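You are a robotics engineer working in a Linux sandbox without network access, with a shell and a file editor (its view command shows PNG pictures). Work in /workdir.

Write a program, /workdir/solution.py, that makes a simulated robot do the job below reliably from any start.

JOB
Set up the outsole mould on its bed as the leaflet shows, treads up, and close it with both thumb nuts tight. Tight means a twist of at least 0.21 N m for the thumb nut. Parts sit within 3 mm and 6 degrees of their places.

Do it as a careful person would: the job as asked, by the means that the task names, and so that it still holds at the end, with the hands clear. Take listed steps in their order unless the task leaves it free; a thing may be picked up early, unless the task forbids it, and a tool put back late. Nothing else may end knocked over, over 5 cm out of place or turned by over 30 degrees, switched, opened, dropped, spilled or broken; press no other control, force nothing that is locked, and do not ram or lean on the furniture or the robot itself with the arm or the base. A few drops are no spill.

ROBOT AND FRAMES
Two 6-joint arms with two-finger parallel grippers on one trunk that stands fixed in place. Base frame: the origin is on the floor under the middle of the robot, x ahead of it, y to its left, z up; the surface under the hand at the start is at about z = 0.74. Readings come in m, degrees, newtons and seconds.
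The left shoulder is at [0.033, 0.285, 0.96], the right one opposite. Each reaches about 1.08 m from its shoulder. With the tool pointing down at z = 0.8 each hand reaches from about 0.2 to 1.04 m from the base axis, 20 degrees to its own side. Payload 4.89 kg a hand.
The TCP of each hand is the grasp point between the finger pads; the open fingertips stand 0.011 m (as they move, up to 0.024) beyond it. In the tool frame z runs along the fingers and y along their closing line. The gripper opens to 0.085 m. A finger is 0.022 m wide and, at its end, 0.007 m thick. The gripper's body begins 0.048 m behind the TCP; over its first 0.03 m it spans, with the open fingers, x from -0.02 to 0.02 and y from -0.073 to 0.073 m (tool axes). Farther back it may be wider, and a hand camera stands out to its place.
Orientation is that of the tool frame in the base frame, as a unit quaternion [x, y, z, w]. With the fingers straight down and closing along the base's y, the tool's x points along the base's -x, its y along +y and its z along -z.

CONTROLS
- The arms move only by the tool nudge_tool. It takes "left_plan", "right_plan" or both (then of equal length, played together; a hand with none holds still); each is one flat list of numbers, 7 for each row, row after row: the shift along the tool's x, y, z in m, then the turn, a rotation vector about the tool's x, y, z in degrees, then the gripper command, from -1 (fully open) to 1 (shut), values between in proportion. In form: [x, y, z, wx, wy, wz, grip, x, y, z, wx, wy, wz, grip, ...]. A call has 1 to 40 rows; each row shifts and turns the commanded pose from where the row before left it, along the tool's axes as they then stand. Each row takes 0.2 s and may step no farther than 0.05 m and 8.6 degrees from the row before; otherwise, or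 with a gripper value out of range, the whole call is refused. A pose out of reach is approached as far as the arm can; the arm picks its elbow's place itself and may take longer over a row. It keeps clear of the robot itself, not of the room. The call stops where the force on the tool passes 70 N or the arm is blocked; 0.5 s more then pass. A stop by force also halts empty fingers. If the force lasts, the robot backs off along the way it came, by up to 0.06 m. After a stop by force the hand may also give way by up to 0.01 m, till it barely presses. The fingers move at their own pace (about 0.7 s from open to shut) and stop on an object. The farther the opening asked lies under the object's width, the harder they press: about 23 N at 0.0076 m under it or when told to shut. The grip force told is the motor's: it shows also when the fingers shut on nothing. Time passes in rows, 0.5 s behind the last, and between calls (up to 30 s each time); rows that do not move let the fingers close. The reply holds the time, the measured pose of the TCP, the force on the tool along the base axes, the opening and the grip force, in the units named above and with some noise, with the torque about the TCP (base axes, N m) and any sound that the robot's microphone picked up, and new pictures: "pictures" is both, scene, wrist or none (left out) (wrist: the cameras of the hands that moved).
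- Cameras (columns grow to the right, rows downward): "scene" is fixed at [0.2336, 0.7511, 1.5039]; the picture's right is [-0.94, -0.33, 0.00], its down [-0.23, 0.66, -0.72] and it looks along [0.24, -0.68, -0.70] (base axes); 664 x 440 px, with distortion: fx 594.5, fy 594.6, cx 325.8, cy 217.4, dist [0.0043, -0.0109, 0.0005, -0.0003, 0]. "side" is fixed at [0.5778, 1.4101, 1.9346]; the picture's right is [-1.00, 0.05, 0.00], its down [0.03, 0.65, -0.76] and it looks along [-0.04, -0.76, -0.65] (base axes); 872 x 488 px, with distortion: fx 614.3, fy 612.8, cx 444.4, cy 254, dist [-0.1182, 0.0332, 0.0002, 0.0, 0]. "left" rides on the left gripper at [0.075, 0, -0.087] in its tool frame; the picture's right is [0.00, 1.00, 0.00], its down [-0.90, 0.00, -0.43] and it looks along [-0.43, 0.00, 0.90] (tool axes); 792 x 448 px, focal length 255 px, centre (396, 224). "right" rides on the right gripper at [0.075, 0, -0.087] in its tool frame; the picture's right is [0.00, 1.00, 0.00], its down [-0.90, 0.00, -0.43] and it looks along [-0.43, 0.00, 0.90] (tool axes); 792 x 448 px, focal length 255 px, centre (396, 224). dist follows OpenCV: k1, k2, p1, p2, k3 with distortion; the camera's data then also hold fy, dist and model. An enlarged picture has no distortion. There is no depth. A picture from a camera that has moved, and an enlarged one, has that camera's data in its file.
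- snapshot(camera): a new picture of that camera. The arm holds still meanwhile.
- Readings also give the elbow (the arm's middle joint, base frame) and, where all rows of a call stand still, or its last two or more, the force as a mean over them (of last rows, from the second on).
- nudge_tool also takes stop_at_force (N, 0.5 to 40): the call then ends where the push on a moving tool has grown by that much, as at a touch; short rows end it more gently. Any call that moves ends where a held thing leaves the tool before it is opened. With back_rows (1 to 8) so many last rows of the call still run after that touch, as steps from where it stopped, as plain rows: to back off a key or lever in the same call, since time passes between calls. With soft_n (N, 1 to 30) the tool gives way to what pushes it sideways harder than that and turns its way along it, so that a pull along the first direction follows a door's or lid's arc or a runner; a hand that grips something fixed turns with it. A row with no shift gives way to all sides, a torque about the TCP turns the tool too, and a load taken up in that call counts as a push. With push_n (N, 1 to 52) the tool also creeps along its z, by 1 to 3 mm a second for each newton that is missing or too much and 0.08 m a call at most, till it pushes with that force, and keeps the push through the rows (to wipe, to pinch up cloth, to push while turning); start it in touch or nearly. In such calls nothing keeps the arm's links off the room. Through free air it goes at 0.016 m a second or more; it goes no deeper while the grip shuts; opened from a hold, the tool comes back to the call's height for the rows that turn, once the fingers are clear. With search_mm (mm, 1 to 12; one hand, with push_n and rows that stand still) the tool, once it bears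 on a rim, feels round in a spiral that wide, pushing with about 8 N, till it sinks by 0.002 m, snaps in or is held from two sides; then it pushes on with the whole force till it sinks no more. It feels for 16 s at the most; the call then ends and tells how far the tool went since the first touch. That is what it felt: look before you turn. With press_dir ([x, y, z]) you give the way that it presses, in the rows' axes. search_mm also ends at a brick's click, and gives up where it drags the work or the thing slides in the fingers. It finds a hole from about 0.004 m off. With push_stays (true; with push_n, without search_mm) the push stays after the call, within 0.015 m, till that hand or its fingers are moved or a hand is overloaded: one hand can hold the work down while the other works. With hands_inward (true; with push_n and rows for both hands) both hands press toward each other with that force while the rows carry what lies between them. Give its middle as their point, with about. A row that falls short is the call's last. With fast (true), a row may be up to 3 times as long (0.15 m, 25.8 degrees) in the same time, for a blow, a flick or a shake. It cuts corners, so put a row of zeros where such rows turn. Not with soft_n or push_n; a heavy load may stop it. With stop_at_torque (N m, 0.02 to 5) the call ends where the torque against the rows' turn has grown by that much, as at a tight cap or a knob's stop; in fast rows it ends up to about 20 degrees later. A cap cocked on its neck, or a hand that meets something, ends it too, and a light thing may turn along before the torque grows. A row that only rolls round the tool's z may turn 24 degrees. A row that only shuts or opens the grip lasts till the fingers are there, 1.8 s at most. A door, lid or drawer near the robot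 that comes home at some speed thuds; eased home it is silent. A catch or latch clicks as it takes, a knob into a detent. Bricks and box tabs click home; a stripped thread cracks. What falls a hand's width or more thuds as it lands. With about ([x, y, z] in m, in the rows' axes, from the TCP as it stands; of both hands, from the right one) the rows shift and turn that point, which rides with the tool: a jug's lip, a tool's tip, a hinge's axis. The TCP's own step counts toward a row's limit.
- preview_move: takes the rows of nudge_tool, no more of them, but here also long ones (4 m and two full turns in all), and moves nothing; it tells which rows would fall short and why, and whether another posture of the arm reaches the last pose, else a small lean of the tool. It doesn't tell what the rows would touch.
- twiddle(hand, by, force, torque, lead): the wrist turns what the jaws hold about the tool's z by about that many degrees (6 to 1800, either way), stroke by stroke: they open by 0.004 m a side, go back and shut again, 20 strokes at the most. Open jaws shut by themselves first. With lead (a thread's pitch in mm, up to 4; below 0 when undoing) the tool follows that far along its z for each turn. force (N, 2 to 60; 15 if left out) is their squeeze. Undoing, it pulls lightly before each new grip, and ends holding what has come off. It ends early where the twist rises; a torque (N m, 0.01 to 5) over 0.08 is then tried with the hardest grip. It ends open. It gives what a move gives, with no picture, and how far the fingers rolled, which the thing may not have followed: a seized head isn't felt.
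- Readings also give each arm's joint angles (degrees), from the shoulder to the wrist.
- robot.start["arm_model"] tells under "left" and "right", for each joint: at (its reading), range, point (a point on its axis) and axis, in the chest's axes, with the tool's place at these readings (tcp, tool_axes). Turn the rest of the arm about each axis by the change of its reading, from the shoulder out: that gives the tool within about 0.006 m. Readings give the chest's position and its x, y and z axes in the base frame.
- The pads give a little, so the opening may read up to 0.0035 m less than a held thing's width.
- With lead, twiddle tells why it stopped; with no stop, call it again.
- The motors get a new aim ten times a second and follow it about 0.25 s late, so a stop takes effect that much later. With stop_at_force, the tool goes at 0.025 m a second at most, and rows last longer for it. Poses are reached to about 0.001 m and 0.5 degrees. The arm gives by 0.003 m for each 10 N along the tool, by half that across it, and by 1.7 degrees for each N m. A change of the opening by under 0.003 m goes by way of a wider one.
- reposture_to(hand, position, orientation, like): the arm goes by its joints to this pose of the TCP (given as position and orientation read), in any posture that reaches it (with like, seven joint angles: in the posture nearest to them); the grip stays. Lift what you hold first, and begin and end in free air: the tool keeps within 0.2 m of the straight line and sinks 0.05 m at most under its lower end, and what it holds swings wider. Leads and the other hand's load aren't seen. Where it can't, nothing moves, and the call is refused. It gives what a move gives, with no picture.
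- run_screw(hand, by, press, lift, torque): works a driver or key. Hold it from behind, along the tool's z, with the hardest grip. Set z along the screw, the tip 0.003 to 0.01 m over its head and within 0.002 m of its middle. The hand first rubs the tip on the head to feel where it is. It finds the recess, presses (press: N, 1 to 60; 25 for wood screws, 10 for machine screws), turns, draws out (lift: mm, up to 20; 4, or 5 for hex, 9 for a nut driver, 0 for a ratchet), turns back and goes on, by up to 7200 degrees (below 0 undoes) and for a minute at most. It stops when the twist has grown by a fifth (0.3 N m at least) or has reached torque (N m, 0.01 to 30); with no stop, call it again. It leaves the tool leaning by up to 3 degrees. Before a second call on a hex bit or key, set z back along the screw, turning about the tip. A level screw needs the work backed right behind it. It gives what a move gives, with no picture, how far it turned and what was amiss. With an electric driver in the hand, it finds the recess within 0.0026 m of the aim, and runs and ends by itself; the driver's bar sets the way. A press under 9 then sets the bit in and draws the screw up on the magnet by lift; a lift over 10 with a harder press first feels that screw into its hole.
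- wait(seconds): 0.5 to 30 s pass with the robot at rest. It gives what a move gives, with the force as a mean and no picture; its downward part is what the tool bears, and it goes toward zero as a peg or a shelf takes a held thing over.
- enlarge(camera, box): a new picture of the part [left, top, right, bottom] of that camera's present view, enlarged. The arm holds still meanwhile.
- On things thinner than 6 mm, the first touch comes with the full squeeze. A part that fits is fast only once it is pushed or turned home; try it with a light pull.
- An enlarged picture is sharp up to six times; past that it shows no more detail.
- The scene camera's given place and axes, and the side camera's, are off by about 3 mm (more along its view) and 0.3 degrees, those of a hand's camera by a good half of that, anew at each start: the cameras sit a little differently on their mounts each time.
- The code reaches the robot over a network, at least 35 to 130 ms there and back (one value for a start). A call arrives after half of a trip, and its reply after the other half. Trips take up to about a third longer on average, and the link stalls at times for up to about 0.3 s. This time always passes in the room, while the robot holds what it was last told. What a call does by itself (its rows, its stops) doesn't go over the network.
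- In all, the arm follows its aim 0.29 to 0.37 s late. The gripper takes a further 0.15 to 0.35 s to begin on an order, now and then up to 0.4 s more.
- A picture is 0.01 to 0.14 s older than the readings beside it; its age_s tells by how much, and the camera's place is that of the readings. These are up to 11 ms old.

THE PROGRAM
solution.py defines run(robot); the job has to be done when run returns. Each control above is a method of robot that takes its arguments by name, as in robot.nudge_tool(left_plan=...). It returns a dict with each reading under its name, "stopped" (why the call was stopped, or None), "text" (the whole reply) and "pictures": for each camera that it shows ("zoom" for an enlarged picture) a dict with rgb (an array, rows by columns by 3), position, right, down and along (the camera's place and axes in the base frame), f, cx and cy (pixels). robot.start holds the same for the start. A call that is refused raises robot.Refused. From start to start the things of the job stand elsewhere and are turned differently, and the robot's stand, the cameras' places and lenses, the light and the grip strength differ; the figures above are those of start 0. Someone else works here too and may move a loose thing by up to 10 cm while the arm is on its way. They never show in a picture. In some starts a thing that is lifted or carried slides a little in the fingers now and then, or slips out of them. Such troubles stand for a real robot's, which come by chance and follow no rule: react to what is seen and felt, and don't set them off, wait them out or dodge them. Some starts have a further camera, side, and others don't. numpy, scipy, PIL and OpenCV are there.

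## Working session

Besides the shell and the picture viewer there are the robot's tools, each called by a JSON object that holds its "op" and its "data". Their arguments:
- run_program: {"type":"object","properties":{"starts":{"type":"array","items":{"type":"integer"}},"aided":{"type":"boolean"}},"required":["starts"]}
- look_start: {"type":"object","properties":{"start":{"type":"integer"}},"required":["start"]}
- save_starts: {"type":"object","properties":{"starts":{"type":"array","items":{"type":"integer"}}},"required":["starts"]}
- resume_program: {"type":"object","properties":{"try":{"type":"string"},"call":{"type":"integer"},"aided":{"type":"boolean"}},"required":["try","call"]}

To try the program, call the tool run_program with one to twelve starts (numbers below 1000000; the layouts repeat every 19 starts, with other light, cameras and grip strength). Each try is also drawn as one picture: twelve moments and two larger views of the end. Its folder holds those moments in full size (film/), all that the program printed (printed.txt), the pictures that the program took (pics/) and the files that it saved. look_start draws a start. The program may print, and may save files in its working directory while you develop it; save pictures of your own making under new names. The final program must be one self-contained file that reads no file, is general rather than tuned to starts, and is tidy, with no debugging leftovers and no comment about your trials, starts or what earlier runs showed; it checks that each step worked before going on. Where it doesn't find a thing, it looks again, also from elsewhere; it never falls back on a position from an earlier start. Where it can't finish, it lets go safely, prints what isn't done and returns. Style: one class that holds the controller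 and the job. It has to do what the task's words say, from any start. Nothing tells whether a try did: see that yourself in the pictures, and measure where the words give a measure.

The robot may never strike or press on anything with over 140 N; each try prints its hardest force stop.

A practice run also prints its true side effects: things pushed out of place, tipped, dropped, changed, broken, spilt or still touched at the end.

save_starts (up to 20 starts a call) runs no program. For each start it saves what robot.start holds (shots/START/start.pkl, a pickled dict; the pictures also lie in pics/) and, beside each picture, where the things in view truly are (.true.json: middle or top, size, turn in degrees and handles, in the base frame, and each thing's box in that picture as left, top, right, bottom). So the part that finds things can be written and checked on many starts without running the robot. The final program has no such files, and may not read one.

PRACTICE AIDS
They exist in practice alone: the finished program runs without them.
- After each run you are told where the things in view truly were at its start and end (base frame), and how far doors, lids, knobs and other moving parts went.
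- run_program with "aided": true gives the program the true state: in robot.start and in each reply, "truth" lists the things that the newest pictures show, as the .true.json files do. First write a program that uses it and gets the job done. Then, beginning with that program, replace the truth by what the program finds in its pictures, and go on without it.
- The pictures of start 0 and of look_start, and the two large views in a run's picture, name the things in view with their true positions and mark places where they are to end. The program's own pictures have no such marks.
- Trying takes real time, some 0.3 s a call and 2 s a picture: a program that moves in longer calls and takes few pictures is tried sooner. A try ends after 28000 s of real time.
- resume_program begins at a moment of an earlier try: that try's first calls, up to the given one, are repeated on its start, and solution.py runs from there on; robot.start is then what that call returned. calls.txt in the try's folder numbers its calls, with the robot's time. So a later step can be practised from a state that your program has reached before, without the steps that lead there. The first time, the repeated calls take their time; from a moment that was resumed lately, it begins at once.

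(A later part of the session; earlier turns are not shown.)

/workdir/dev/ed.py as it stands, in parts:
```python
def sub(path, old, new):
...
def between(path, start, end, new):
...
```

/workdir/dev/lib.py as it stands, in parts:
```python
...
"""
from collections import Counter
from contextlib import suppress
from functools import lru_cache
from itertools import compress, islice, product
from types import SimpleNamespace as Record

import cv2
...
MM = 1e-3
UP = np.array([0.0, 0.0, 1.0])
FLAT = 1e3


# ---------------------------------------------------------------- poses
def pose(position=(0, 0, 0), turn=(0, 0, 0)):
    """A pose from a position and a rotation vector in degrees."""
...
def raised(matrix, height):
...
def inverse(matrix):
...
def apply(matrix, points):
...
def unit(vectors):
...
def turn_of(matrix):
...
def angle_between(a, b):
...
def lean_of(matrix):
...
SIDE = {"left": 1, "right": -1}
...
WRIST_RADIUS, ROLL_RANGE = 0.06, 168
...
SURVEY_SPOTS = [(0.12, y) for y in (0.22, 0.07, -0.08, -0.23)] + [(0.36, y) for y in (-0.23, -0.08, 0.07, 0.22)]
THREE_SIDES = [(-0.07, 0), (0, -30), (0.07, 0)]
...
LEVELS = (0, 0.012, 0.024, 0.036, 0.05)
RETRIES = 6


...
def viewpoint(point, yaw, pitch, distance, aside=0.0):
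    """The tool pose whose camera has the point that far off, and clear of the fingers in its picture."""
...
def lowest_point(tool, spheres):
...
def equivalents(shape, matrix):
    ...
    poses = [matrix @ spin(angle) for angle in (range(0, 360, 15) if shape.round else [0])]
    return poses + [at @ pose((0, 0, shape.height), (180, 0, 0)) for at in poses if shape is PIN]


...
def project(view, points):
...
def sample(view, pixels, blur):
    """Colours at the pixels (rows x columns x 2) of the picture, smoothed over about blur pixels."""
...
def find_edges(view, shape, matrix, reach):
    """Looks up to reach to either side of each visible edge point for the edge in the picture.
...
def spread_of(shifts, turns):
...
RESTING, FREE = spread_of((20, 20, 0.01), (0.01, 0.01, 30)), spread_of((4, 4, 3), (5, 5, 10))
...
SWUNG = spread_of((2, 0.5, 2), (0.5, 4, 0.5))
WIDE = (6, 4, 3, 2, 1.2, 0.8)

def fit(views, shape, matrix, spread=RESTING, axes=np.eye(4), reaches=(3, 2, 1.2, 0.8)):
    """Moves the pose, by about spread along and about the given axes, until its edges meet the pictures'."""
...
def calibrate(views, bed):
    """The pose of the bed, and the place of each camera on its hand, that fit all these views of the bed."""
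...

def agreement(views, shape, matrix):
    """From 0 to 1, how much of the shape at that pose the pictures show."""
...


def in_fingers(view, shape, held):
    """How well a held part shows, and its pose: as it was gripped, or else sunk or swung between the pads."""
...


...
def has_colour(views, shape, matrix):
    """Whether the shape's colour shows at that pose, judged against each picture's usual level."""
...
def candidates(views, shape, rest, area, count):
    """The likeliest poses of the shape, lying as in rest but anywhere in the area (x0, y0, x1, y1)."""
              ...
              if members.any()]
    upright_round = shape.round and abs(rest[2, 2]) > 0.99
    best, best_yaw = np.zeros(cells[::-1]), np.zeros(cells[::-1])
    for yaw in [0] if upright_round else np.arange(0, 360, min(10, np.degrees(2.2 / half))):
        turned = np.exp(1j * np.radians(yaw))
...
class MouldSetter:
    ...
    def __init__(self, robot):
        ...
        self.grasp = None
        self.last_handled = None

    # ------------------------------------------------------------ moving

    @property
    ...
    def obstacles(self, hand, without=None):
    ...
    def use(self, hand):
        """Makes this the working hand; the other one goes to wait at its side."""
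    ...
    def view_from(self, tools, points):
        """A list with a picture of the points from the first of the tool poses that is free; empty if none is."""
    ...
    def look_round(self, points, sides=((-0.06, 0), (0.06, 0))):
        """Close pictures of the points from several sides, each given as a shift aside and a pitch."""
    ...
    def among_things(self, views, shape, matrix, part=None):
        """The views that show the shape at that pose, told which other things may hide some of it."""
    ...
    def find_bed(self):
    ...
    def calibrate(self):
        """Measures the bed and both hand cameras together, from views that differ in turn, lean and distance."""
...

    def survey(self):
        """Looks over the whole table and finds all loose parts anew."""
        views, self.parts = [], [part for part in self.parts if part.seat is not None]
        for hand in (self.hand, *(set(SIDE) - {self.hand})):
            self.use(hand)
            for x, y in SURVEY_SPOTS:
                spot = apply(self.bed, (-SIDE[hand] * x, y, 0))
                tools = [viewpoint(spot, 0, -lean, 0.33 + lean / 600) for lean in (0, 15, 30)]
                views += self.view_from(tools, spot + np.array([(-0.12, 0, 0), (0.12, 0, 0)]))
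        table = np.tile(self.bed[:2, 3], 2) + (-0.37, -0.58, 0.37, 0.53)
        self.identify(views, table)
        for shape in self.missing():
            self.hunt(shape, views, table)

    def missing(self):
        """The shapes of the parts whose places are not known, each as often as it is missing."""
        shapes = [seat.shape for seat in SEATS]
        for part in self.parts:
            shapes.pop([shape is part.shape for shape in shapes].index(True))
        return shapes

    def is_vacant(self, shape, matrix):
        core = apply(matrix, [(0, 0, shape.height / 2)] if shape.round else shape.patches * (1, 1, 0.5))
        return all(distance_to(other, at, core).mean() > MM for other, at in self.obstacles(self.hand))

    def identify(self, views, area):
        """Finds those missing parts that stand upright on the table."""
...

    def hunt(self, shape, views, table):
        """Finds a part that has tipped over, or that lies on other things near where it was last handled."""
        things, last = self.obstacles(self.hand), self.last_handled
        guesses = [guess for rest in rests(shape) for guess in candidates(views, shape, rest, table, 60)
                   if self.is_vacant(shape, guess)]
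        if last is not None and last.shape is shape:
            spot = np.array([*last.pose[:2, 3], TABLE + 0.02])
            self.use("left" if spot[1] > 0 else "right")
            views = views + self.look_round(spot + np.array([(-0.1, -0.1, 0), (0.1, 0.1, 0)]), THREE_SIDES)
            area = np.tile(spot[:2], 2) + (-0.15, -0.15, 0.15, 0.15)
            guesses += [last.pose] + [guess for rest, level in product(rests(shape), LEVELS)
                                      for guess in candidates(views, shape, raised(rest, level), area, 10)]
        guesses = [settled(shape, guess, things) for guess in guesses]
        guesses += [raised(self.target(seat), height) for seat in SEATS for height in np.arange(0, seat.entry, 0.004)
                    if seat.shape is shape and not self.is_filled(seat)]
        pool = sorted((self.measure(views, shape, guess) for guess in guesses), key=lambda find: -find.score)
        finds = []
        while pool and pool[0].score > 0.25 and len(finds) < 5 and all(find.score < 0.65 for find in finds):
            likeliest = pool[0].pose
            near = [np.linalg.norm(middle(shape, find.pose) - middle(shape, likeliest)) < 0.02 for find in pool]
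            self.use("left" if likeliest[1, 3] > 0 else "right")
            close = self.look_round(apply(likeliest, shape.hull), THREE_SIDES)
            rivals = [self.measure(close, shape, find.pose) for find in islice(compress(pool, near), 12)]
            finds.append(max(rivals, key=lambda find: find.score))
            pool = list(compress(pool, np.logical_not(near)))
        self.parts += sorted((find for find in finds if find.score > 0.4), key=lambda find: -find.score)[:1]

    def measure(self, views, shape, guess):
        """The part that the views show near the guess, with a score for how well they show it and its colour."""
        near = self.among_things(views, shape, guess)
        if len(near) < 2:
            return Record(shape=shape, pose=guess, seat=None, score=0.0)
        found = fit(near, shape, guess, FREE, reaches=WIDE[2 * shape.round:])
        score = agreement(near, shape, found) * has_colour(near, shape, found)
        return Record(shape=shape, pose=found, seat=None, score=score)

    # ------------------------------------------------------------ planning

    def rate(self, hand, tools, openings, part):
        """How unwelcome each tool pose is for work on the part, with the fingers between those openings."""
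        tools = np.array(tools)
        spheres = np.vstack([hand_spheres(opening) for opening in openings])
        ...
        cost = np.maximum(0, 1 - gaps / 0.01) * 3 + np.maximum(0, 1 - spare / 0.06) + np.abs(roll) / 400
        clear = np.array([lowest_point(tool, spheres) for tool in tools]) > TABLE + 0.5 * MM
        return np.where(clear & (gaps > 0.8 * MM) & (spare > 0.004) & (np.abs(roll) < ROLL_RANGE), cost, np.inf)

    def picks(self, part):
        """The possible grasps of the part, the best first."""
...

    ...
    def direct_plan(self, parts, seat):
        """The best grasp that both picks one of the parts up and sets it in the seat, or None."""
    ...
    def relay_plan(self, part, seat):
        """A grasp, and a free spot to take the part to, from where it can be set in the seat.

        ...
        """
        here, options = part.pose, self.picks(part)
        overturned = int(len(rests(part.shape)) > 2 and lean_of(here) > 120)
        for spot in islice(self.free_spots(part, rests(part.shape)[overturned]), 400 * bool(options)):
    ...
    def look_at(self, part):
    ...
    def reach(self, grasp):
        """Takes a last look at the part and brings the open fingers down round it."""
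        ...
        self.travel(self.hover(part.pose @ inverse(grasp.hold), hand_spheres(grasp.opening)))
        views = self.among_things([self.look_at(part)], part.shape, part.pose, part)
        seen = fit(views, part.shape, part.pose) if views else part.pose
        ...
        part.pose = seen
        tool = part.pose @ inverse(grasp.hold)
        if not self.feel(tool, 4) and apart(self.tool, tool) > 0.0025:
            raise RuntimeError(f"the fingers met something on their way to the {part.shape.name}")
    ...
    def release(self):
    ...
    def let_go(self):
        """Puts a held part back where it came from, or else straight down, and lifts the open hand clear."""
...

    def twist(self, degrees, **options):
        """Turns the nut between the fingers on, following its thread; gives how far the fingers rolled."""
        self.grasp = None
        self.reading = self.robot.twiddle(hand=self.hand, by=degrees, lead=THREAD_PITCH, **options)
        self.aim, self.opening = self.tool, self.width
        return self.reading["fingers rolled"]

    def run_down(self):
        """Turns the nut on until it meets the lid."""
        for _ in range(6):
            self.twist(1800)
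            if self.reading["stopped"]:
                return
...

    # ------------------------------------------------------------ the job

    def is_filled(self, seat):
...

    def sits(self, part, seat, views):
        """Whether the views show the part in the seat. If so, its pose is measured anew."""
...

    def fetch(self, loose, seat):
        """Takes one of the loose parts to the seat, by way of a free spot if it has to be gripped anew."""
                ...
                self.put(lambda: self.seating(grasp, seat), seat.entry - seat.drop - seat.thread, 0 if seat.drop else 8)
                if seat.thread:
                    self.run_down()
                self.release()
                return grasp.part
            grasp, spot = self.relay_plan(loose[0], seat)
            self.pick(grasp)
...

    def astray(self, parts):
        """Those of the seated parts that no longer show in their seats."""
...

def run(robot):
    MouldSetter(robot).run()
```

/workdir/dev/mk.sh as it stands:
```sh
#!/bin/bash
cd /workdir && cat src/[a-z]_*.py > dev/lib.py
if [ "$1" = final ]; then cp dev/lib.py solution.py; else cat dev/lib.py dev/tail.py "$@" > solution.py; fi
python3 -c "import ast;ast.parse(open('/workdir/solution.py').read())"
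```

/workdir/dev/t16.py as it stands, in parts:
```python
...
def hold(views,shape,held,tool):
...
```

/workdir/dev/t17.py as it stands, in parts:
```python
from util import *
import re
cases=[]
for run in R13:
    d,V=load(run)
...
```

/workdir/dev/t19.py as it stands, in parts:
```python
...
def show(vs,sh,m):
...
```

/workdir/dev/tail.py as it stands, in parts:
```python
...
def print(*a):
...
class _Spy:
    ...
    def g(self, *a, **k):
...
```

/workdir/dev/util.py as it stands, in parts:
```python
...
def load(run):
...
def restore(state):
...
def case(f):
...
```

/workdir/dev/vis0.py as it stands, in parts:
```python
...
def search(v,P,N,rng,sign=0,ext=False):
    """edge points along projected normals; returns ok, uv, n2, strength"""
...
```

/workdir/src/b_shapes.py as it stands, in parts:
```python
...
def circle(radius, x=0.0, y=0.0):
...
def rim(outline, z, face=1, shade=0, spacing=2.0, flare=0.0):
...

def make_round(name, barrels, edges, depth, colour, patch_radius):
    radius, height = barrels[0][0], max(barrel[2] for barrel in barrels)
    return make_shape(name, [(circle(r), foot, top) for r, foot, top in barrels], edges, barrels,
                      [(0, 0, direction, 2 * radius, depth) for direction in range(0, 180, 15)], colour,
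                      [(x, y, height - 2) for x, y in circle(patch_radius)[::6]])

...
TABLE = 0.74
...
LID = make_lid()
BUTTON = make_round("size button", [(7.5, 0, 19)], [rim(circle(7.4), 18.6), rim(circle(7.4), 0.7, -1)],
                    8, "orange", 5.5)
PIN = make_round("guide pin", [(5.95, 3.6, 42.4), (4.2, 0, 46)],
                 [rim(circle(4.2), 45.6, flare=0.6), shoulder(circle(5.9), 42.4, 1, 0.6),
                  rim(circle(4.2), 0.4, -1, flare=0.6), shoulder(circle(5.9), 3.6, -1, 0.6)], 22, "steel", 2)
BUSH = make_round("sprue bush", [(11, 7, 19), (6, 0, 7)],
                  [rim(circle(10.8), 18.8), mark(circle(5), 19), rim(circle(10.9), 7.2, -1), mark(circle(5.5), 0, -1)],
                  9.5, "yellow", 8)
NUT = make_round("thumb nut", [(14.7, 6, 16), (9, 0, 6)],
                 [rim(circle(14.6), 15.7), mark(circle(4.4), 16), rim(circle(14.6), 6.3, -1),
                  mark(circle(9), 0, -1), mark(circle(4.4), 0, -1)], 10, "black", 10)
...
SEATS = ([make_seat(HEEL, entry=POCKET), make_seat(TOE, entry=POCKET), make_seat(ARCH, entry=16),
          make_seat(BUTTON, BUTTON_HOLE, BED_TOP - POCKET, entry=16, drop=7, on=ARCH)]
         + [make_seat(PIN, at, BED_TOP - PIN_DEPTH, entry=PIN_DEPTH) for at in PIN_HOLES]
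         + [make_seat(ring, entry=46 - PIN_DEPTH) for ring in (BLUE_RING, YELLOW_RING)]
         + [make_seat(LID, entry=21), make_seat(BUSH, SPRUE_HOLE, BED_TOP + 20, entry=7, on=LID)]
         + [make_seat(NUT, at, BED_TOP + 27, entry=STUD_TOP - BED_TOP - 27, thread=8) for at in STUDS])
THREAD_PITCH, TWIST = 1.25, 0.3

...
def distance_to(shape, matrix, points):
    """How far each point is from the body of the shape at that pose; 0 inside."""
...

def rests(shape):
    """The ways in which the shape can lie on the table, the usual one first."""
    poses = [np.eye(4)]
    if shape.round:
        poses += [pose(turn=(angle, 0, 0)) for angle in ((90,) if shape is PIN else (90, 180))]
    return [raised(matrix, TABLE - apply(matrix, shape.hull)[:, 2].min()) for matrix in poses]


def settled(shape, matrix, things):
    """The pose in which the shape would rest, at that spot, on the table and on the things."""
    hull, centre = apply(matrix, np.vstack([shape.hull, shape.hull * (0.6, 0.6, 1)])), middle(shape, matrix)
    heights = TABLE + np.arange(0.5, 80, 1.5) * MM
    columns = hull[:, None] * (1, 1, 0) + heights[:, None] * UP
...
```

View /tmp/a.png

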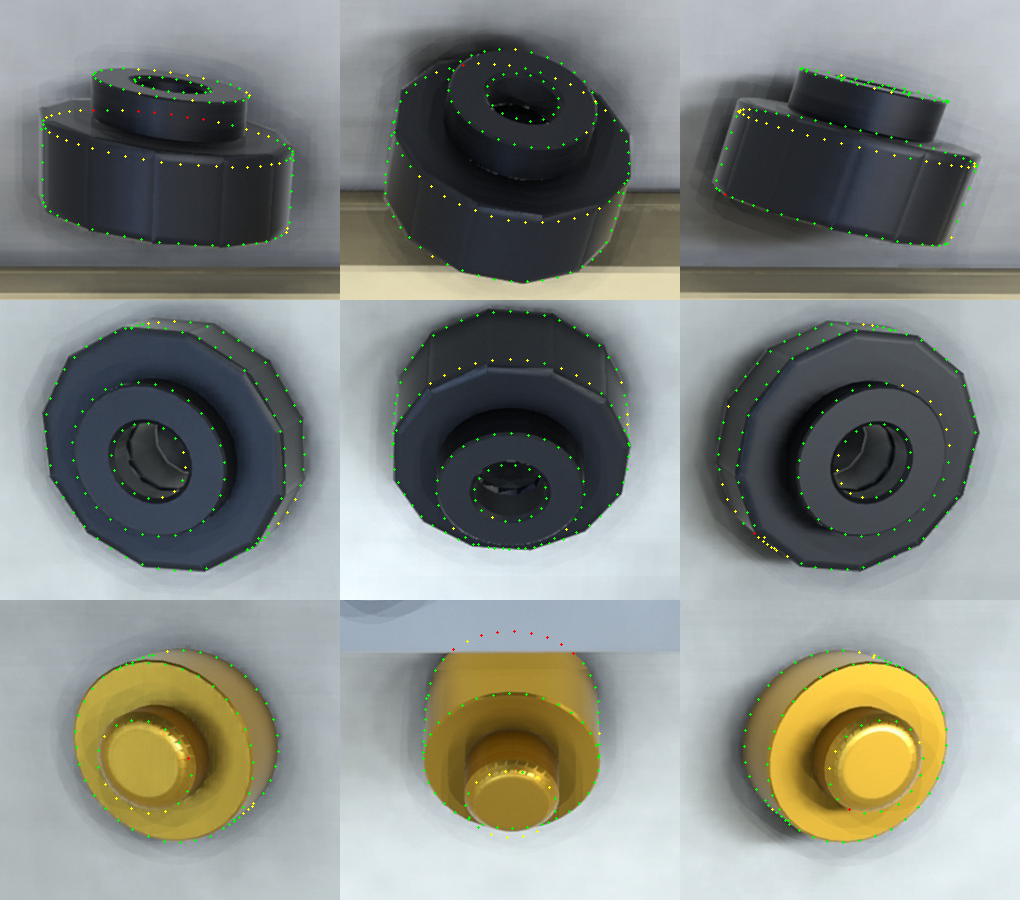

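```bash
cd /workdir/dev; cat > e5.py <<'EOF'
from ed import *
sub('b','[(14.7, 6, 16), (9, 0, 6)]','[(14.7, 5, 16), (9, 0, 5)]')
sub('b','rim(circle(14.6), 6.3, -1)','rim(circle(14.6), 5.3, -1)')
between('b','def rests(shape):','def settled(','''def rests(shape):
    """The ways in which the shape can lie on the table: upright, on its side and, if it is stepped, reversed."""
    angles = (0, 90, -90, 180) if shape in (BUSH, NUT) else (0, 90) if shape.round else (0,)
    poses = [pose(turn=(angle, 0, 0)) for angle in angles]
    return [raised(matrix, TABLE - apply(matrix, shape.hull)[:, 2].min()) for matrix in poses]


def reversed_ends(shape, matrix):
    return matrix @ pose((0, 0, shape.height), (180, 0, 0))


''')
sub('b','''def make_round(name, barrels, edges, depth, colour, patch_radius):
    radius, height = barrels[0][0], max(barrel[2] for barrel in barrels)
''','''def make_round(name, barrels, edges, depth, colour, patch_radius):
    radius, bottom, top = barrels[0]
''')
sub('b','[(x, y, height - 2) for x, y in circle(patch_radius)[::6]])','[(x, y, z) for x, y in circle(patch_radius)[::8] for z in np.linspace(bottom + 2, top - 2, 3)])')
sub('c','at @ pose((0, 0, shape.height), (180, 0, 0)) for at','reversed_ends(shape, at) for at')
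sub('d','''    upright_round = shape.round and abs(rest[2, 2]) > 0.99
''','''    sweep = 360 if not shape.round else 1 if abs(rest[2, 2]) > 0.99 else 180
''')
sub('d','for yaw in [0] if upright_round else np.arange(0, 360, min(10, np.degrees(2.2 / half))):','for yaw in np.arange(0, sweep, min(10, np.degrees(2.2 / half))):')
sub('a','from types import SimpleNamespace as Record\n','from types import SimpleNamespace\n')
sub('a','''FLAT = 1e3

''','''FLAT = 1e3

''')
EOF
python3 e5.py; grep -n "Record" ../src/*.py | wc -l; git -C /workdir status 2>/dev/null | head -1
```

```text
11
```

```bash
cd /workdir/dev; cat > e6.py <<'EOF'
from ed import *
sub('a','from types import SimpleNamespace\n','from types import SimpleNamespace as Record\n')
EOF
python3 e6.py; ./mk.sh; cat > t20.py <<'EOF'
from util import *
import sys
def strict(views,shape,m):
    met=[];bins=[]
    for v in views:
        p,a,o,sh=find_edges(v,shape,m,1.5*MM)
        met.append(np.abs(np.nan_to_num(o,nan=1.0))<0.6*MM)
        bins.append(np.argmax(np.abs(a@m[:3,:3]),axis=1) if 0 else (np.round(np.arctan2(a[:,1],a[:,0])/(np.pi/4)-yaw_of(m)/45)%8).astype(int))
    met=np.concatenate(met);bins=np.concatenate(bins)
    r=np.array([(met[bins==k].sum())/((bins==k).sum()+1) for k in range(8)])
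    return r.mean(),np.sort(r)[:4].mean()
def yaw_of(m): return np.degrees(np.arctan2(m[1,2],m[0,2])) if abs(m[2,2])<0.9 else 0
files=sorted(glob.glob('/tmp/cases/*.pkl'))
for f in files[int(sys.argv[1])::2]:
    j,sh,tr,sv,hv=case(f)
    things_=j.obstacles('left')
    close=[v for v in hv if v.f>700]
    for i in range(0,len(close)-2,3):
        vs=close[i:i+3]
        # centre: nearest point to the three central rays
        A=np.zeros((3,3));b=np.zeros(3)
        for v in vs:
            r=unit(v.camera[:3,:3]@np.r_[((396,224)-v.centre)/v.f,1]);P=np.eye(3)-np.outer(r,r);A+=P;b+=P@v.camera[:3,3]
        c=np.linalg.solve(A,b)
        if not 0.73<c[2]<0.84: continue
        t0=time.time()
        area=np.tile(c[:2],2)+(-0.025,-0.025,0.025,0.025)
        gs=[settled(sh,g,things_) for rest,level in product(rests(sh),LEVELS) for g in candidates(vs,sh,raised(rest,level),area,2)]
        t1=time.time()
        fs=[j.measure(vs,sh,g) for g in gs]
        if not fs: continue
        b=max(fs,key=lambda f:f.score)
        near=j.among_things(vs,sh,b.pose)
        ds=[np.linalg.norm(middle(sh,b.pose)-t['centre']) for t in tr]; k=np.argmin(ds)
        seen=min(np.linalg.norm(c-t['centre']) for t in tr)<0.025
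        lab='TRUE ' if ds[k]<0.003 and min(abs(lean_of(b.pose)-tr[k]['tilt']),abs(180-lean_of(b.pose)-tr[k]['tilt']) if sh is PIN else 99)<8 else 'WRONG' if seen else 'false'
        print(lab,f[-14:-4],sh.name,'%.2f'%b.score,'strict %.2f %.2f'%(strict(near,sh,b.pose) if near else (0,0)),np.round(middle(sh,b.pose)*1e3),'%.0f'%lean_of(b.pose),tr[k]['tilt'],'%.1f %.1f'%(t1-t0,time.time()-t1),flush=True)
EOF
(timeout 570 python3 t20.py 0 > /tmp/o0 & timeout 570 python3 t20.py 1 > /tmp/o1; wait); cat /tmp/o0 /tmp/o1 | grep -v ^false | sort; cat /tmp/o0 /tmp/o1 | grep ^false | sort -k5 -r | head -24;  cat /tmp/o0 /tmp/o1 | grep -c ^false
```

```text
TRUE  art10_0427 thumb nut 0.71 strict 0.69 0.52 [ 612. -108.  811.] 10 3 1.1 2.1
TRUE  art10_0501 thumb nut 0.96 strict 0.93 0.89 [ 624. -117.  813.] 5 4 1.3 1.6
TRUE  art10_0683 thumb nut 0.91 strict 0.89 0.85 [ 614. -103.  811.] 4 3 1.2 2.1
TRUE  art10_0761 thumb nut 0.70 strict 0.69 0.55 [ 618. -104.  811.] 8 3 0.9 2.1
TRUE  art17_0205 guide pin 0.89 strict 0.75 0.61 [470. -72. 745.] 89 90 0.7 0.5
TRUE  art17_0252 guide pin 0.89 strict 0.75 0.63 [469. -72. 746.] 89 90 0.7 0.6
TRUE  art17_0299 guide pin 0.85 strict 0.71 0.55 [469. -72. 745.] 90 90 0.7 0.5
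TRUE  art17_0346 guide pin 0.75 strict 0.52 0.33 [470. -73. 745.] 86 90 0.7 0.6
TRUE  art17_0474 sprue bush 0.81 strict 0.79 0.73 [ 678. -117.  749.] 179 180 0.9 1.1
TRUE  art17_0529 sprue bush 0.89 strict 0.85 0.81 [ 680. -117.  749.] 179 180 0.9 1.1
TRUE  art17_0629 thumb nut 0.91 strict 0.88 0.82 [ 453. -212.  748.] 180 180 0.9 0.9
TRUE  art17_0960 thumb nut 0.93 strict 0.91 0.88 [ 615. -240.  764.] 179 180 1.2 1.3
TRUE  art17_1007 thumb nut 0.94 strict 0.91 0.87 [ 615. -239.  764.] 180 180 1.2 1.2
TRUE  tart1_0670 thumb nut 0.43 strict 0.38 0.28 [ 779. -254.  755.] 92 90 0.9 1.0
TRUE  tart1_0957 thumb nut 0.47 strict 0.45 0.32 [ 779. -253.  754.] 94 90 0.8 1.0
TRUE  tart1_1030 thumb nut 0.43 strict 0.45 0.28 [ 779. -254.  755.] 92 90 1.2 1.4
WRONG art10_0244 guide pin 0.73 strict 0.52 0.31 [612.  46. 773.] 75 0 1.0 0.9
WRONG art13_0270 guide pin 0.68 strict 0.35 0.00 [561. -47. 773.] 71 0 0.9 0.6
WRONG art15_0520 guide pin 0.38 strict 0.29 0.15 [565.  60. 777.] 83 46 0.8 0.7
WRONG art17_0748 thumb nut 0.49 strict 0.49 0.42 [ 568. -171.  810.] 25 178 0.9 1.5
WRONG art17_0819 thumb nut 0.46 strict 0.48 0.32 [ 573. -168.  809.] 29 177 1.0 1.7
WRONG art17_0882 thumb nut 0.47 strict 0.50 0.29 [ 574. -167.  809.] 29 177 1.0 2.0
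WRONG tart1_0743 thumb nut 0.59 strict 0.56 0.43 [ 782. -254.  754.] 81 90 0.9 1.1
WRONG tart1_0810 thumb nut 0.58 strict 0.55 0.42 [ 782. -254.  754.] 82 90 0.9 1.0
WRONG tart1_0883 thumb nut 0.43 strict 0.41 0.31 [ 783. -254.  750.] 31 90 1.0 0.9
WRONG tart2_0420 thumb nut 0.63 strict 0.33 0.03 [ 599. -113.  802.] 95 3 1.0 1.4
WRONG tart7_0380 thumb nut 0.42 strict 0.27 0.06 [ 750. -108.  800.] 99 3 1.2 1.5
false art15_0431 guide pin 0.70 strict 0.15 0.00 [ 626. -361.  757.] 90 0 0.9 0.6
false art15_0431 guide pin 0.67 strict 0.21 0.00 [ 628. -409.  756.] 92 0 1.0 0.6
false art15_0338 guide pin 0.66 strict 0.26 0.05 [ 627. -408.  758.] 93 0 0.8 0.7
false art15_0338 guide pin 0.61 strict 0.21 0.00 [ 590. -388.  762.] 90 0 1.0 0.7
false art15_0251 guide pin 0.61 strict 0.16 0.00 [639. 103. 763.] 85 90 1.0 0.7
false tart1_0883 thumb nut 0.60 strict 0.35 0.06 [700.  12. 796.] 100 90 0.8 1.3
false art15_0251 guide pin 0.57 strict 0.45 0.21 [566.  22. 777.] 88 90 0.7 0.8
false tart2_0622 thumb nut 0.57 strict 0.32 0.10 [548.   3. 771.] 77 36 1.2 1.7
false tart1_0743 thumb nut 0.57 strict 0.32 0.08 [700.   6. 795.] 101 90 0.8 1.4
false art17_0882 thumb nut 0.57 strict 0.28 0.03 [498. -42. 771.] 77 177 0.8 1.1
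false tart2_0487 thumb nut 0.56 strict 0.29 0.07 [548.  72. 771.] 77 36 0.9 1.2
false art15_0596 guide pin 0.56 strict 0.24 0.00 [ 623. -410.  761.] 90 90 0.8 0.4
false art15_0338 guide pin 0.56 strict 0.23 0.00 [ 590. -388.  760.] 91 0 0.7 0.5
false art15_0431 guide pin 0.56 strict 0.22 0.01 [616. 379. 747.] 90 47 0.8 0.6
false tart2_0682 thumb nut 0.55 strict 0.35 0.11 [548. -19. 771.] 76 36 0.9 1.5
false tart2_0487 thumb nut 0.55 strict 0.32 0.09 [548.  38. 771.] 77 36 1.2 1.3
false tart7_0660 thumb nut 0.55 strict 0.31 0.09 [698.  -7. 771.] 76 0 1.3 1.9
false art15_0520 guide pin 0.55 strict 0.16 0.00 [827. 247. 749.] 90 46 0.9 0.6
false tart7_0520 thumb nut 0.54 strict 0.32 0.07 [698.  49. 771.] 74 0 0.8 1.1
false tart7_0660 thumb nut 0.54 strict 0.31 0.08 [698.  53. 770.] 76 0 1.4 2.0
false tart1_0810 thumb nut 0.54 strict 0.30 0.08 [700.  27. 794.] 100 90 0.8 1.3
false tart2_0622 thumb nut 0.54 strict 0.29 0.09 [548.  55. 771.] 77 36 1.0 1.2
false tart1_1030 thumb nut 0.54 strict 0.25 0.06 [700.  23. 793.] 100 90 1.0 1.7
false art15_0431 guide pin 0.54 strict 0.15 0.00 [826. 245. 750.] 91 47 0.8 0.7
102
```

```bash
cd /workdir/dev; cat > e7.py <<'EOF'
from ed import *
sub('a','from collections import Counter\n','import re\nfrom collections import Counter\n')
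sub('b','THREAD_PITCH, TWIST = 1.25, 0.3','THREAD_PITCH, TIGHT, TWIST = 1.25, 0.21, 0.35')
sub('c','''RETRIES = 6
''','''RETRIES, NUT_VISITS = 6, 8
''')
between('d','def agreement(','def in_fingers(','''def edges_met(views, shape, matrix):
    """For each edge point in the views: whether the picture has an edge there, its direction and its shade."""
    _, across, offsets, shade = map(np.concatenate, zip(*(find_edges(view, shape, matrix, 1.5 * MM) for view in views)))
    enough = len(offsets) >= 0.2 * len(shape.points)
    return enough & (np.abs(np.nan_to_num(offsets, nan=1.0)) < 0.6 * MM), across, shade


def agreement(views, shape, matrix):
    """From 0 to 1, how much of the shape at that pose the pictures show."""
    met, _, shade = edges_met(views, shape, matrix)
    groups = [group for group in (shade == 0, shade != 0) if group.sum() > 0.1 * len(met)]
    return float(np.mean([met[group].mean() for group in groups] or 0))


def agreement_all_round(views, shape, matrix):
    """Like agreement, but edges of every direction count alike, so that no straight edge passes for a part."""
    met, across, _ = edges_met(views, shape, matrix)
    x, y = matrix[:2, 2 if shape.round else 0]
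    sector = np.round((np.arctan2(across[:, 1], across[:, 0]) - np.arctan2(y, x)) / (np.pi / 4)) % 8
    return float(np.mean([met[sector == k].sum() / ((sector == k).sum() + 1) for k in range(8)]))


def number_shows(views, button):
    """Above 0 if the views show the dark size number on the button's top end, below 0 if that end is blank."""
    face = apply(button, [(x * MM, y * MM, BUTTON.height) for radius in (1, 2, 3, 4, 5) for x, y in circle(radius)])
    evidence = 0.0
    for view in views:
        facing = unit(view.camera[:3, 3] - face.mean(0)) @ button[:3, 2]
        dark, light = np.percentile(sample(view, project(view, face)[None], 1)[0, :, 0], (10, 80))
        evidence += facing * (facing > 0.15) * (1 if dark < 0.62 * light else -1)
    return evidence


def right_way_round(views, shape, matrix):
    """Tells the ends of a plain cylinder apart: a button's top has the number, a pin's is the higher one."""
    other = reversed_ends(shape, matrix)
    if shape is BUTTON:
        return max(matrix, other, key=lambda at: number_shows(views, at))
    return other if shape is PIN and lean_of(matrix) > 90 else matrix


''')
sub('d','''WIDE = (6,''','''SEATED = spread_of((2, 2, 2), (2, 2, 2))
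WIDE = (6,''')
between('e','    def survey(self):','    def missing(','''    def survey(self):
        """Looks over the whole table and finds the loose parts that are not where they were."""
        views, first = [], not self.parts
        self.parts = [part for part in self.parts if part.seat is not None or part is not self.last_handled]
        for hand in (self.hand, *(set(SIDE) - {self.hand})):
            self.use(hand)
            for x, y in SURVEY_SPOTS:
                spot = apply(self.bed, (-SIDE[hand] * x, y, 0))
                tools = [viewpoint(spot, 0, -lean, 0.33 + lean / 600) for lean in (0, 15, 30)]
                views += self.view_from(tools, spot + np.array([(-0.12, 0, 0), (0.12, 0, 0)]))
        self.parts = [part for part in self.parts if part.seat is not None or self.is_still_there(part, views)]
        table = np.tile(self.bed[:2, 3], 2) + (-0.37, -0.58, 0.37, 0.53)
        if first:
            self.identify(views, table)
        for shape in self.missing():
            self.hunt(shape, views, table)

    def is_still_there(self, part, views):
        """Whether the views show the part about where it was. Its pose is measured anew."""
        views = self.among_things(views, part.shape, part.pose, part)
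        part.pose = fit(views, part.shape, part.pose) if views else part.pose
        return bool(views) and agreement(views, part.shape, part.pose) > 0.45

''')
between('e','    def hunt(self','    # ------------------------------------------------------------ planning','''    def hunt(self, shape, views, table):
        """Finds a part that has been moved or has fallen: anywhere on the table, on other things near where it
        was last handled, or partly in its seat. The likeliest spots are looked at closely."""
        guesses = [guess for rest in rests(shape) for guess in candidates(views, shape, rest, table, 40)
                   if self.is_vacant(shape, guess)]
        guesses += [raised(self.target(seat), height) for seat in SEATS for height in np.arange(0, seat.entry, 0.004)
                    if seat.shape is shape and not self.is_filled(seat)]
        last = self.last_handled
        if last is not None and last.shape is shape:
            spot = np.array([*last.pose[:2, 3], TABLE + 0.02])
            views = views + self.look_over(spot + np.array([(-0.1, -0.1, 0), (0.1, 0.1, 0)]))
            guesses += [last.pose] + self.lying_near(views, shape, spot, 0.15, 8)
        pool = sorted((self.measure(views, shape, guess) for guess in guesses), key=lambda find: -find.score)
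        finds = []
        while pool and pool[0].score > 0.2 and len(finds) < 6 and all(find.score < 0.65 for find in finds):
            spot = middle(shape, pool[0].pose)
            near = [np.linalg.norm(middle(shape, find.pose) - spot) < 0.015 for find in pool]
            close = self.look_over(spot + (shape.size + 0.005) * np.array([(-1, -1, 0), (1, 1, 0)]))
            guesses = [find.pose for find in islice(compress(pool, near), 8)]
            finds.append(self.best_find(close, shape, guesses + self.lying_near(close, shape, spot, 0.025, 2)))
            pool = list(compress(pool, np.logical_not(near)))
        self.parts += sorted((find for find in finds if find.score > 0.48), key=lambda find: -find.score)[:1]

    def look_over(self, points):
        self.use("left" if points[:, 1].mean() > 0 else "right")
        return self.look_round(points, THREE_SIDES)

    def lying_near(self, views, shape, spot, distance, count):
        """Likely poses of the shape near the spot, resting in any way on the table or on other things."""
        area, things = np.tile(spot[:2], 2) + distance * np.array([-1, -1, 1, 1]), self.obstacles(self.hand)
        return [settled(shape, guess, things) for rest, level in product(rests(shape), LEVELS)
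                for guess in candidates(views, shape, raised(rest, level), area, count)]

    def best_find(self, views, shape, guesses):
        """The best fit from any of the guesses, tried again in other attitudes for as long as that improves it."""
        best = max((self.measure(views, shape, guess) for guess in guesses), key=lambda find: find.score)
        for _ in range(4 * (best.score > 0.25)):
            centre = middle(shape, best.pose)
            turns = (20 if shape.round else 8) * np.vstack([np.zeros(3), np.eye(3), -np.eye(3)])
            guesses = [pose(centre, turn) @ pose(-centre) @ best.pose for turn in turns]
            guesses += [reversed_ends(shape, best.pose)] * shape.round
            before = best.score
            best = max([best] + [self.measure(views, shape, guess) for guess in guesses], key=lambda find: find.score)
            if best.score < before + 0.02:
                break
        return best

    def measure(self, views, shape, guess):
        """The part that the views show near the guess, with a score for how well they show it and its colour."""
        near = self.among_things(views, shape, guess)
        if len(near) < 2:
            return Record(shape=shape, pose=guess, seat=None, score=0.0)
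        found = right_way_round(near, shape, fit(near, shape, guess, FREE, reaches=WIDE[2 * shape.round:]))
        score = agreement_all_round(near, shape, found) * has_colour(near, shape, found)
        return Record(shape=shape, pose=found, seat=None, score=score)

''')
between('e','        clear = np.array([lowest_point','    def picks(','''        gaps = np.minimum(gaps, [lowest_point(tool, spheres) - TABLE for tool in tools])
        leeway = 0.0 if self.grasp is None else 0.003
        possible = (gaps + leeway > 0.8 * MM) & (spare + leeway > 0.004) & (np.abs(roll) < ROLL_RANGE + leeway / MM)
        return np.where(possible, cost, np.inf)

''')
sub('e','''        """How unwelcome each tool pose is for work on the part, with the fingers between those openings."""''',
'''        """How unwelcome each tool pose is for work on the part, with the fingers between those openings.
        Once the part is in the hand, a pose that is just too tight still counts as possible."""''')
sub('e','int(len(rests(part.shape)) > 2 and lean_of(here) > 120)','int(part.shape.round and lean_of(here) > 120)')
between('e','''        views = self.among_things([self.look_at(part)], part.shape, part.pose, part)''','''        tool = part.pose @ inverse(grasp.hold)
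        if not self.feel''','''        if not self.is_still_there(part, [self.look_at(part)]):
            raise RuntimeError(f"the {part.shape.name} is no longer where it was")
''')
between('e','    def twist(self','    # ------------------------------------------------------------ the job','''    def twist(self, degrees, **options):
        """Turns the nut between the fingers on along its thread, and lets go of it.
        Gives how far the fingers rolled, and the twist at which the nut stopped them, if it did."""
        self.grasp = None
        self.reading = self.robot.twiddle(hand=self.hand, by=degrees, lead=THREAD_PITCH, **options)
        self.aim, self.opening = self.tool, self.width
        rolled, why = self.reading["fingers rolled"], self.reading["stopped"] or ""
        told = re.search(r"([0-9.]+) N m", why)
        self.release()
        return rolled, TWIST if "torque asked for" in why else float(told[1]) if told else 0.0

''')
between('e','    def sits(self','    def fetch(','''    def place_for(self, seat, matrix):
        """Where the seat is; on a thread, as high up its lower half as the given pose."""
        target = self.target(seat)
        return raised(target, np.clip(matrix[2, 3] - target[2, 3], 0, seat.thread / 2))

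    def is_at(self, seat, matrix):
        shape, place = seat.shape, self.place_for(seat, matrix)
        turn = lean_of(matrix) if shape.round else np.linalg.norm(turn_of(inverse(place) @ matrix))
        return turn < 4.5 and np.linalg.norm(middle(shape, matrix) - middle(shape, place)) < 0.0025

    def sits(self, part, seat, views):
        """Whether the views show the part in the seat. If so, its pose is measured anew."""
        shape, target = part.shape, self.target(seat)
        views = self.among_things(views, shape, target, part)
        if not views:
            return False
        fits = [fit(views, shape, raised(target, height), SEATED) for height in np.arange(0, seat.thread + MM, 0.002)]
        seen = max(fits, key=lambda at: agreement(views, shape, at))
        if agreement(views, shape, seen) < 0.4 or not self.is_at(seat, seen):
            return False
        part.pose = fit(views, shape, self.place_for(seat, seen))
        return True

    def confirm(self, part, seat):
        """Looks whether the part sits in the seat, and notes that."""
        part.seat, self.last_handled = None, part
        hull = apply(self.target(seat), part.shape.hull)
        if not self.sits(part, seat, self.look_round(np.vstack([hull, hull + seat.thread * UP]))):
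            raise RuntimeError(f"the {part.shape.name} does not sit in its place")
        part.seat = seat

    def fill(self, seat):
        """Sets a part in the seat; one that has fallen on the bed goes first."""
        loose = [part for part in self.parts if part.shape is seat.shape and part.seat is None]
        if not loose:
            raise RuntimeError(f"the {seat.shape.name} was not found")
        there = [part for part in loose if self.is_at(seat, part.pose)]
        fallen = [part for part in loose if (np.abs(inverse(self.bed) @ part.pose)[:2, 3] < (0.15, 0.08)).all()
                  and not any(self.is_at(other, part.pose) for other in SEATS if other.shape is seat.shape)]
        self.confirm(there[0] if there else self.fetch(fallen or loose, seat), seat)

''')
sub('e','''                if seat.thread:
                    self.run_down()
                self.release()
''','''                if seat.thread:
                    self.twist(1080)
                else:
                    self.release()
''')
between('e','    def astray(self','def run(robot)','''    def review(self, shapes):
        """Looks whether the seated parts of these shapes are still in their seats."""
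        views = self.look_round(apply(self.bed, [(-0.135, -0.06, 0.02), (0.135, 0.06, 0.07)]), THREE_SIDES)
        for part in self.parts:
            if part.shape in shapes and not self.sits(part, part.seat, views):
                self.confirm(part, part.seat)

    def tighten(self):
        """Runs the nuts down by turns, so that the lid stays level, until one after the other holds its twist."""
        nuts, holding = [part for part in self.parts if part.shape is NUT], 0
        for nut in nuts * NUT_VISITS:
            gap = (nut.pose - self.target(nut.seat))[2, 3] / MM
            upright = [grasp for grasp in self.picks(nut) if lean_of(nut.pose @ inverse(grasp.hold)) > 177]
            if not upright:
                raise RuntimeError("there is no way to turn the thumb nut")
            self.reach(upright[0])
            rolled, twist = self.twist(max(180, 360 * (gap - 0.5) / THREAD_PITCH), torque=TWIST)
            self.confirm(nut, nut.seat)
            holding = holding + 1 if twist > 1.25 * TIGHT and rolled < 60 and gap < 1.5 else 0
            if holding == len(nuts):
                return
        raise RuntimeError("the thumb nuts do not get tight")

    def assemble(self):
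        """Does the steps of the leaflet that are still to do."""
        for step, seat in enumerate(SEATS):
            if not self.is_filled(seat):
                if seat.shape is LID:
                    self.review([earlier.shape for earlier in SEATS[:step]])
                self.fill(seat)
        self.tighten()
        self.tight = True
        self.review([BUSH])

    def work(self):
        """Does the job; after a step that went wrong it lets go, looks at everything again and goes on."""
        self.find_bed()
        self.calibrate()
        setbacks = Counter()
        while True:
            try:
                self.let_go()
                self.survey()
                return self.assemble()
            except (RuntimeError, self.robot.Refused) as trouble:
                progress = sum(map(self.is_filled, SEATS))
                setbacks[progress] += 1
                if setbacks[progress] > RETRIES:
                    raise
                print(f"Looking again: {trouble}.")

    def run(self):
        try:
            self.work()
        except Exception as trouble:
            print(f"Stopping: {trouble}.")
        for step in (self.let_go, self.withdraw):
            with suppress(RuntimeError, self.robot.Refused):
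                step()
        undone = [f"the {seat.shape.name} is not in its place" for seat in SEATS if not self.is_filled(seat)]
        undone += [] if self.tight else ["the thumb nuts are not tight"]
        print("Not done: " + "; ".join(undone) + "." if undone else "The mould is set up and closed.")


''')
sub('e','''        self.last_handled = None

''','''        self.last_handled = None
        self.tight = False

''')
EOF
python3 e7.py; ./mk.sh; cat > t21.py <<'EOF'
from util import *
import sys
files=sorted(glob.glob('/tmp/cases/%s*.pkl'%(sys.argv[2] if len(sys.argv)>2 else '')))
for f in files[int(sys.argv[1])::2]:
    j,sh,tr,sv,hv=case(f)
    close=[v for v in hv if v.f>700]
    for i in range(0,len(close)-2,3):
        vs=close[i:i+3]
        A=np.zeros((3,3));b=np.zeros(3)
        for v in vs:
            r=unit(v.camera[:3,:3]@np.r_[((396,224)-v.centre)/v.f,1]);P=np.eye(3)-np.outer(r,r);A+=P;b+=P@v.camera[:3,3]
        c=np.linalg.solve(A,b)
        if not 0.73<c[2]<0.84: continue
        t0=time.time()
        gs=j.lying_near(vs,sh,c,0.025,2)+[raised(j.target(s),h) for s in SEATS for h in np.arange(0,s.entry,0.004) if s.shape is sh and not j.is_filled(s) and np.linalg.norm(middle(sh,j.target(s))-c)<0.03]
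        if not gs: continue
        b=j.best_find(vs,sh,gs)
        ds=[np.linalg.norm(middle(sh,b.pose)-t['centre']) for t in tr]; k=np.argmin(ds)
        seen=min(np.linalg.norm(c-t['centre']) for t in tr)<0.025
        lab='TRUE ' if ds[k]<0.003 and min(abs(lean_of(b.pose)-tr[k]['tilt']),abs(180-lean_of(b.pose)-tr[k]['tilt']) if sh is PIN else 99)<8 else 'WRONG' if seen else 'false'
        print(lab,f[-14:-4],sh.name,'%.2f'%b.score,np.round(middle(sh,b.pose)*1e3),'%.0f'%lean_of(b.pose),tr[k]['tilt'],'%.1f'%(time.time()-t0),flush=True)
EOF
(timeout 570 python3 t21.py 0 > /tmp/o0 & timeout 570 python3 t21.py 1 > /tmp/o1; wait); cat /tmp/o0 /tmp/o1 | grep -v ^false | sort; cat /tmp/o0 /tmp/o1 | grep ^false | sort -k5 -r | head -8;  cat /tmp/o0 /tmp/o1 | grep -c ^false
```

```text
TRUE  art10_0244 guide pin 0.74 [573.  78. 776.] 1 0 1.5
TRUE  art10_0427 thumb nut 0.94 [ 612. -107.  811.] 4 3 4.8
TRUE  art10_0501 thumb nut 0.93 [ 624. -117.  813.] 5 4 3.8
TRUE  art10_0683 thumb nut 0.91 [ 614. -103.  811.] 4 3 5.1
TRUE  art10_0761 thumb nut 0.93 [ 618. -104.  811.] 3 3 5.3
TRUE  art13_0270 guide pin 0.75 [523. -78. 776.] 1 0 2.4
TRUE  art17_0205 guide pin 0.76 [470. -72. 745.] 89 90 2.6
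TRUE  art17_0252 guide pin 0.79 [469. -72. 746.] 89 90 2.8
TRUE  art17_0299 guide pin 0.76 [470. -72. 745.] 89 90 2.8
TRUE  art17_0346 guide pin 0.73 [470. -72. 745.] 89 90 2.9
TRUE  art17_0474 sprue bush 0.82 [ 678. -117.  749.] 179 180 3.7
TRUE  art17_0529 sprue bush 0.86 [ 680. -117.  749.] 179 180 4.3
TRUE  art17_0629 thumb nut 0.89 [ 453. -212.  748.] 180 180 4.2
TRUE  art17_0748 thumb nut 0.91 [ 568. -172.  813.] 178 178 4.7
TRUE  art17_0819 thumb nut 0.90 [ 574. -168.  813.] 178 177 5.9
TRUE  art17_0882 thumb nut 0.86 [ 574. -167.  813.] 177 177 4.7
TRUE  art17_0960 thumb nut 0.92 [ 615. -240.  764.] 179 180 3.9
TRUE  art17_1007 thumb nut 0.92 [ 615. -240.  763.] 180 180 3.1
TRUE  tart1_0957 thumb nut 0.89 [ 779. -254.  754.] 89 90 2.7
TRUE  tart1_1030 thumb nut 0.88 [ 779. -253.  754.] 89 90 2.7
TRUE  tart2_0420 thumb nut 0.92 [ 620. -117.  812.] 3 3 2.9
TRUE  tart7_0380 thumb nut 0.91 [ 770. -117.  811.] 4 3 3.6
WRONG art15_0520 guide pin 0.45 [567.  60. 772.] 78 46 3.0
WRONG tart1_0670 thumb nut 0.47 [ 784. -255.  751.] 46 90 2.3
WRONG tart1_0743 thumb nut 0.56 [ 782. -254.  753.] 81 90 2.2
WRONG tart1_0810 thumb nut 0.73 [ 784. -254.  754.] 91 90 3.8
WRONG tart1_0883 thumb nut 0.45 [ 784. -254.  749.] 35 90 2.4
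false art15_0596 guide pin 0.56 [ 601. -411.  758.] 78 90 2.3
false art15_0251 guide pin 0.48 [562.  38. 781.] 89 90 2.5
false art15_0338 guide pin 0.48 [ 604. -411.  757.] 78 0 2.3
false art15_0671 guide pin 0.43 [761. 318. 775.] 82 46 2.5
false art15_0671 guide pin 0.43 [712. 399. 748.] 82 46 2.5
false tart7_0733 thumb nut 0.43 [704. -15. 757.] 110 0 3.0
false art15_0338 guide pin 0.43 [ 605. -412.  754.] 79 0 2.5
false art15_0251 guide pin 0.41 [580. -53. 773.] 83 90 3.4
102
```

```bash
cd /workdir/dev; cat > e8.py <<'EOF'
from ed import *
sub('b','''    return matrix @ pose((0, 0, shape.height), (180, 0, 0))
''','''    """The pose of a round shape turned end for end, with its main barrel in the same place."""
    return matrix @ pose((0, 0, shape.barrels[0][1:].sum()), (180, 0, 0))


def attitudes(shape, matrix):
    """Poses about the same middle: slightly turned and, for a round shape, pointing in all directions."""
    centre, turns = middle(shape, matrix), np.vstack([np.zeros(3), np.eye(3), -np.eye(3)])
    poses = [pose(centre, turn * (20 if shape.round else 8)) @ pose(-centre) @ matrix for turn in turns]
    if shape.round:
        ways = [(0, 0), (0, 180)] + [(yaw, 90) for yaw in range(0, 360, 30)]
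        poses += [pose(centre, (0, 0, yaw)) @ pose(turn=(tilt, 0, 0)) @ pose((0, 0, -shape.height / 2))
                  for yaw, tilt in ways] + [reversed_ends(shape, matrix)]
    return poses
''')
between('e','''            centre = middle(shape, best.pose)
''','''            if best.score < before''','''            before, rivals = best.score, [self.measure(views, shape, guess) for guess in attitudes(shape, best.pose)]
            best = max([best] + rivals, key=lambda find: find.score)
''')
sub('e','''        score = agreement_all_round(near, shape, found) * has_colour(near, shape, found)
''','''        buried = 30 < lean_of(found) < 150 and any(distance_to(*thing, middle(shape, found)[None]) < 0.004
                                                   for thing in near[0].things)
        score = 0.0 if buried else agreement_all_round(near, shape, found) * has_colour(near, shape, found)
''')
EOF
python3 e8.py; ./mk.sh; (timeout 570 python3 t21.py 0 013_start1[_5] > /tmp/o0 & timeout 570 python3 t21.py 1 013_start1[_5] > /tmp/o1; wait); cat /tmp/o0 /tmp/o1 | grep -v ^false | sort; cat /tmp/o0 /tmp/o1 | grep ^false | sort -k5 -r | head -6;  cat /tmp/o0 /tmp/o1 | grep -c ^false
```

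```text
TRUE  tart1_0670 thumb nut 0.86 [ 779. -254.  754.] 89 90 4.9
TRUE  tart1_0743 thumb nut 0.89 [ 779. -254.  754.] 89 90 4.0
TRUE  tart1_0810 thumb nut 0.87 [ 779. -254.  754.] 89 90 4.5
TRUE  tart1_0883 thumb nut 0.89 [ 779. -254.  754.] 89 90 5.4
TRUE  tart1_0957 thumb nut 0.89 [ 779. -254.  754.] 89 90 4.2
TRUE  tart1_1030 thumb nut 0.88 [ 779. -253.  754.] 89 90 4.4
WRONG art15_0520 guide pin 0.30 [536.  88. 770.] 69 46 1.9
false art15_0251 guide pin 0.48 [562.  38. 781.] 89 90 2.2
false art15_0520 guide pin 0.38 [797. 211. 746.] 89 46 1.7
false tart1_0883 thumb nut 0.35 [700.  12. 796.] 100 90 4.2
false art15_0251 guide pin 0.35 [620. 151. 739.] 89 90 2.3
false art15_0431 guide pin 0.34 [797. 211. 746.] 88 47 2.3
false art15_0596 guide pin 0.34 [715. 415. 760.] 6 46 3.0
57
```

```bash
cd /workdir/dev; cat > t22.py <<'EOF'
from util import *
d,V=load('013_start17'); del V
S=d['states']
for i,s in enumerate(S):
    if s['step']=='fill' and S[i-1]['step']=='survey' and i>1:
        j=restore(s); name=s['last'][0]
        seat=next(x for x in SEATS if not j.is_filled(x))
        for p in j.parts:
            if p.seat is None and p.shape is seat.shape and lean_of(p.pose)>30:
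                t=time.time(); g=j.direct_plan([p],seat)
                out='direct %.1f'%g.cost if g else None
                if not g:
                    try: g,spot=j.relay_plan(p,seat); out='relay %.1f %s'%(g.cost,middle(p.shape,spot)*1e3)
                    except RuntimeError as e: out=str(e)
                P=j.picks(p)
                print(s['call'],p.shape.name,middle(p.shape,p.pose)*1e3,p.pose[:3,2],len(P),sorted({round(angle_between(x.hold[:3,2],UP)) for x in P}),out,'%.1fs'%(time.time()-t))
EOF
python3 t22.py; grep -B12 "no free way" ../runs/013_start17/log.txt | grep -v "joints allow" | cut -c1-250
```

```text
251 guide pin [469.79 -72.36 744.77] [-0.96 -0.29 -0.  ] 0 [] there is no way to grip the guide pin 0.1s
298 guide pin [469.38 -72.25 745.87] [0.96 0.29 0.01] 0 [] there is no way to grip the guide pin 0.1s
345 guide pin [469.78 -72.25 745.19] [0.96 0.29 0.01] 0 [] there is no way to grip the guide pin 0.1s
392 guide pin [469.76 -72.34 745.25] [-0.96 -0.29 -0.01] 0 [] there is no way to grip the guide pin 0.1s
519 sprue bush [ 678.43 -117.3   749.13] [-0.02  0.   -1.  ] 229 [0, 1, 14, 15, 16, 29, 30, 31, 44, 45] there is no way to grip the sprue bush 130.8s
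575 sprue bush [ 680.11 -116.9   748.82] [-0.02  0.01 -1.  ] 0 [] there is no way to grip the sprue bush 0.5s
675 thumb nut [ 453.49 -212.22  747.  ] [-0.01  0.   -1.  ] 0 [] there is no way to grip the thumb nut 0.5s
871 thumb nut [ 573.63 -168.31  811.94] [-0.04 -0.05 -1.  ] 562 [0, 1, 2, 3, 4, 11, 12, 13, 14, 15, 16, 17, 18, 19, 26, 27, 28, 29, 30, 31, 32, 33, 34, 41, 42, 43, 44, 45, 46, 47, 48, 49] relay 3.6 [ 537.81 -249.77  754.39] 3.5s
1006 thumb nut [ 615.35 -239.61  763.17] [-0.02 -0.01 -1.  ] 0 [] there is no way to grip the thumb nut 0.7s
1053 thumb nut [ 615.32 -239.54  762.87] [-0.02 -0.01 -1.  ] 0 [] there is no way to grip the thumb nut 0.5s
        #875 t=2332 nudge l 11 {'stop_at_force': 4} -> <[ 566.8 -161.2  830.9] [-43.8  -3.6 -30.7]> w=45.8 g=0 F=[0.08, 0.25, -0.06] T=[0.02, 0.01, -0.03] 
       SEEN thumb nut 0.93 <[ 574.5 -168.5  819.9] [-179.8    3.3   -1.5]>
       #876 t=2334 nudge l 2  -> <[ 566.7 -161.4  831.1] [-43.8  -3.7 -30.9]> w=30.3 g=40 F=[-0.17, -0.21, -0.11] T=[-0.01, 0.01, 0.0] 
       #877 t=2336 nudge l 7  -> <[ 566.9 -160.6  866.2] [-43.8  -3.6 -30.9]> w=30.3 g=40 F=[0.22, 0.22, -0.75] T=[-0.02, 0.0, -0.01] 
       check_hold
        #878 view347
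       HOLD thumb nut [0.81 0.85] [-0.05 -0.94  0.01] [-0.04  0.01  0.02]
       = check_hold 0.0009 
      put f 0 3
   SAID Looking again: there is no free way for the hand.
```

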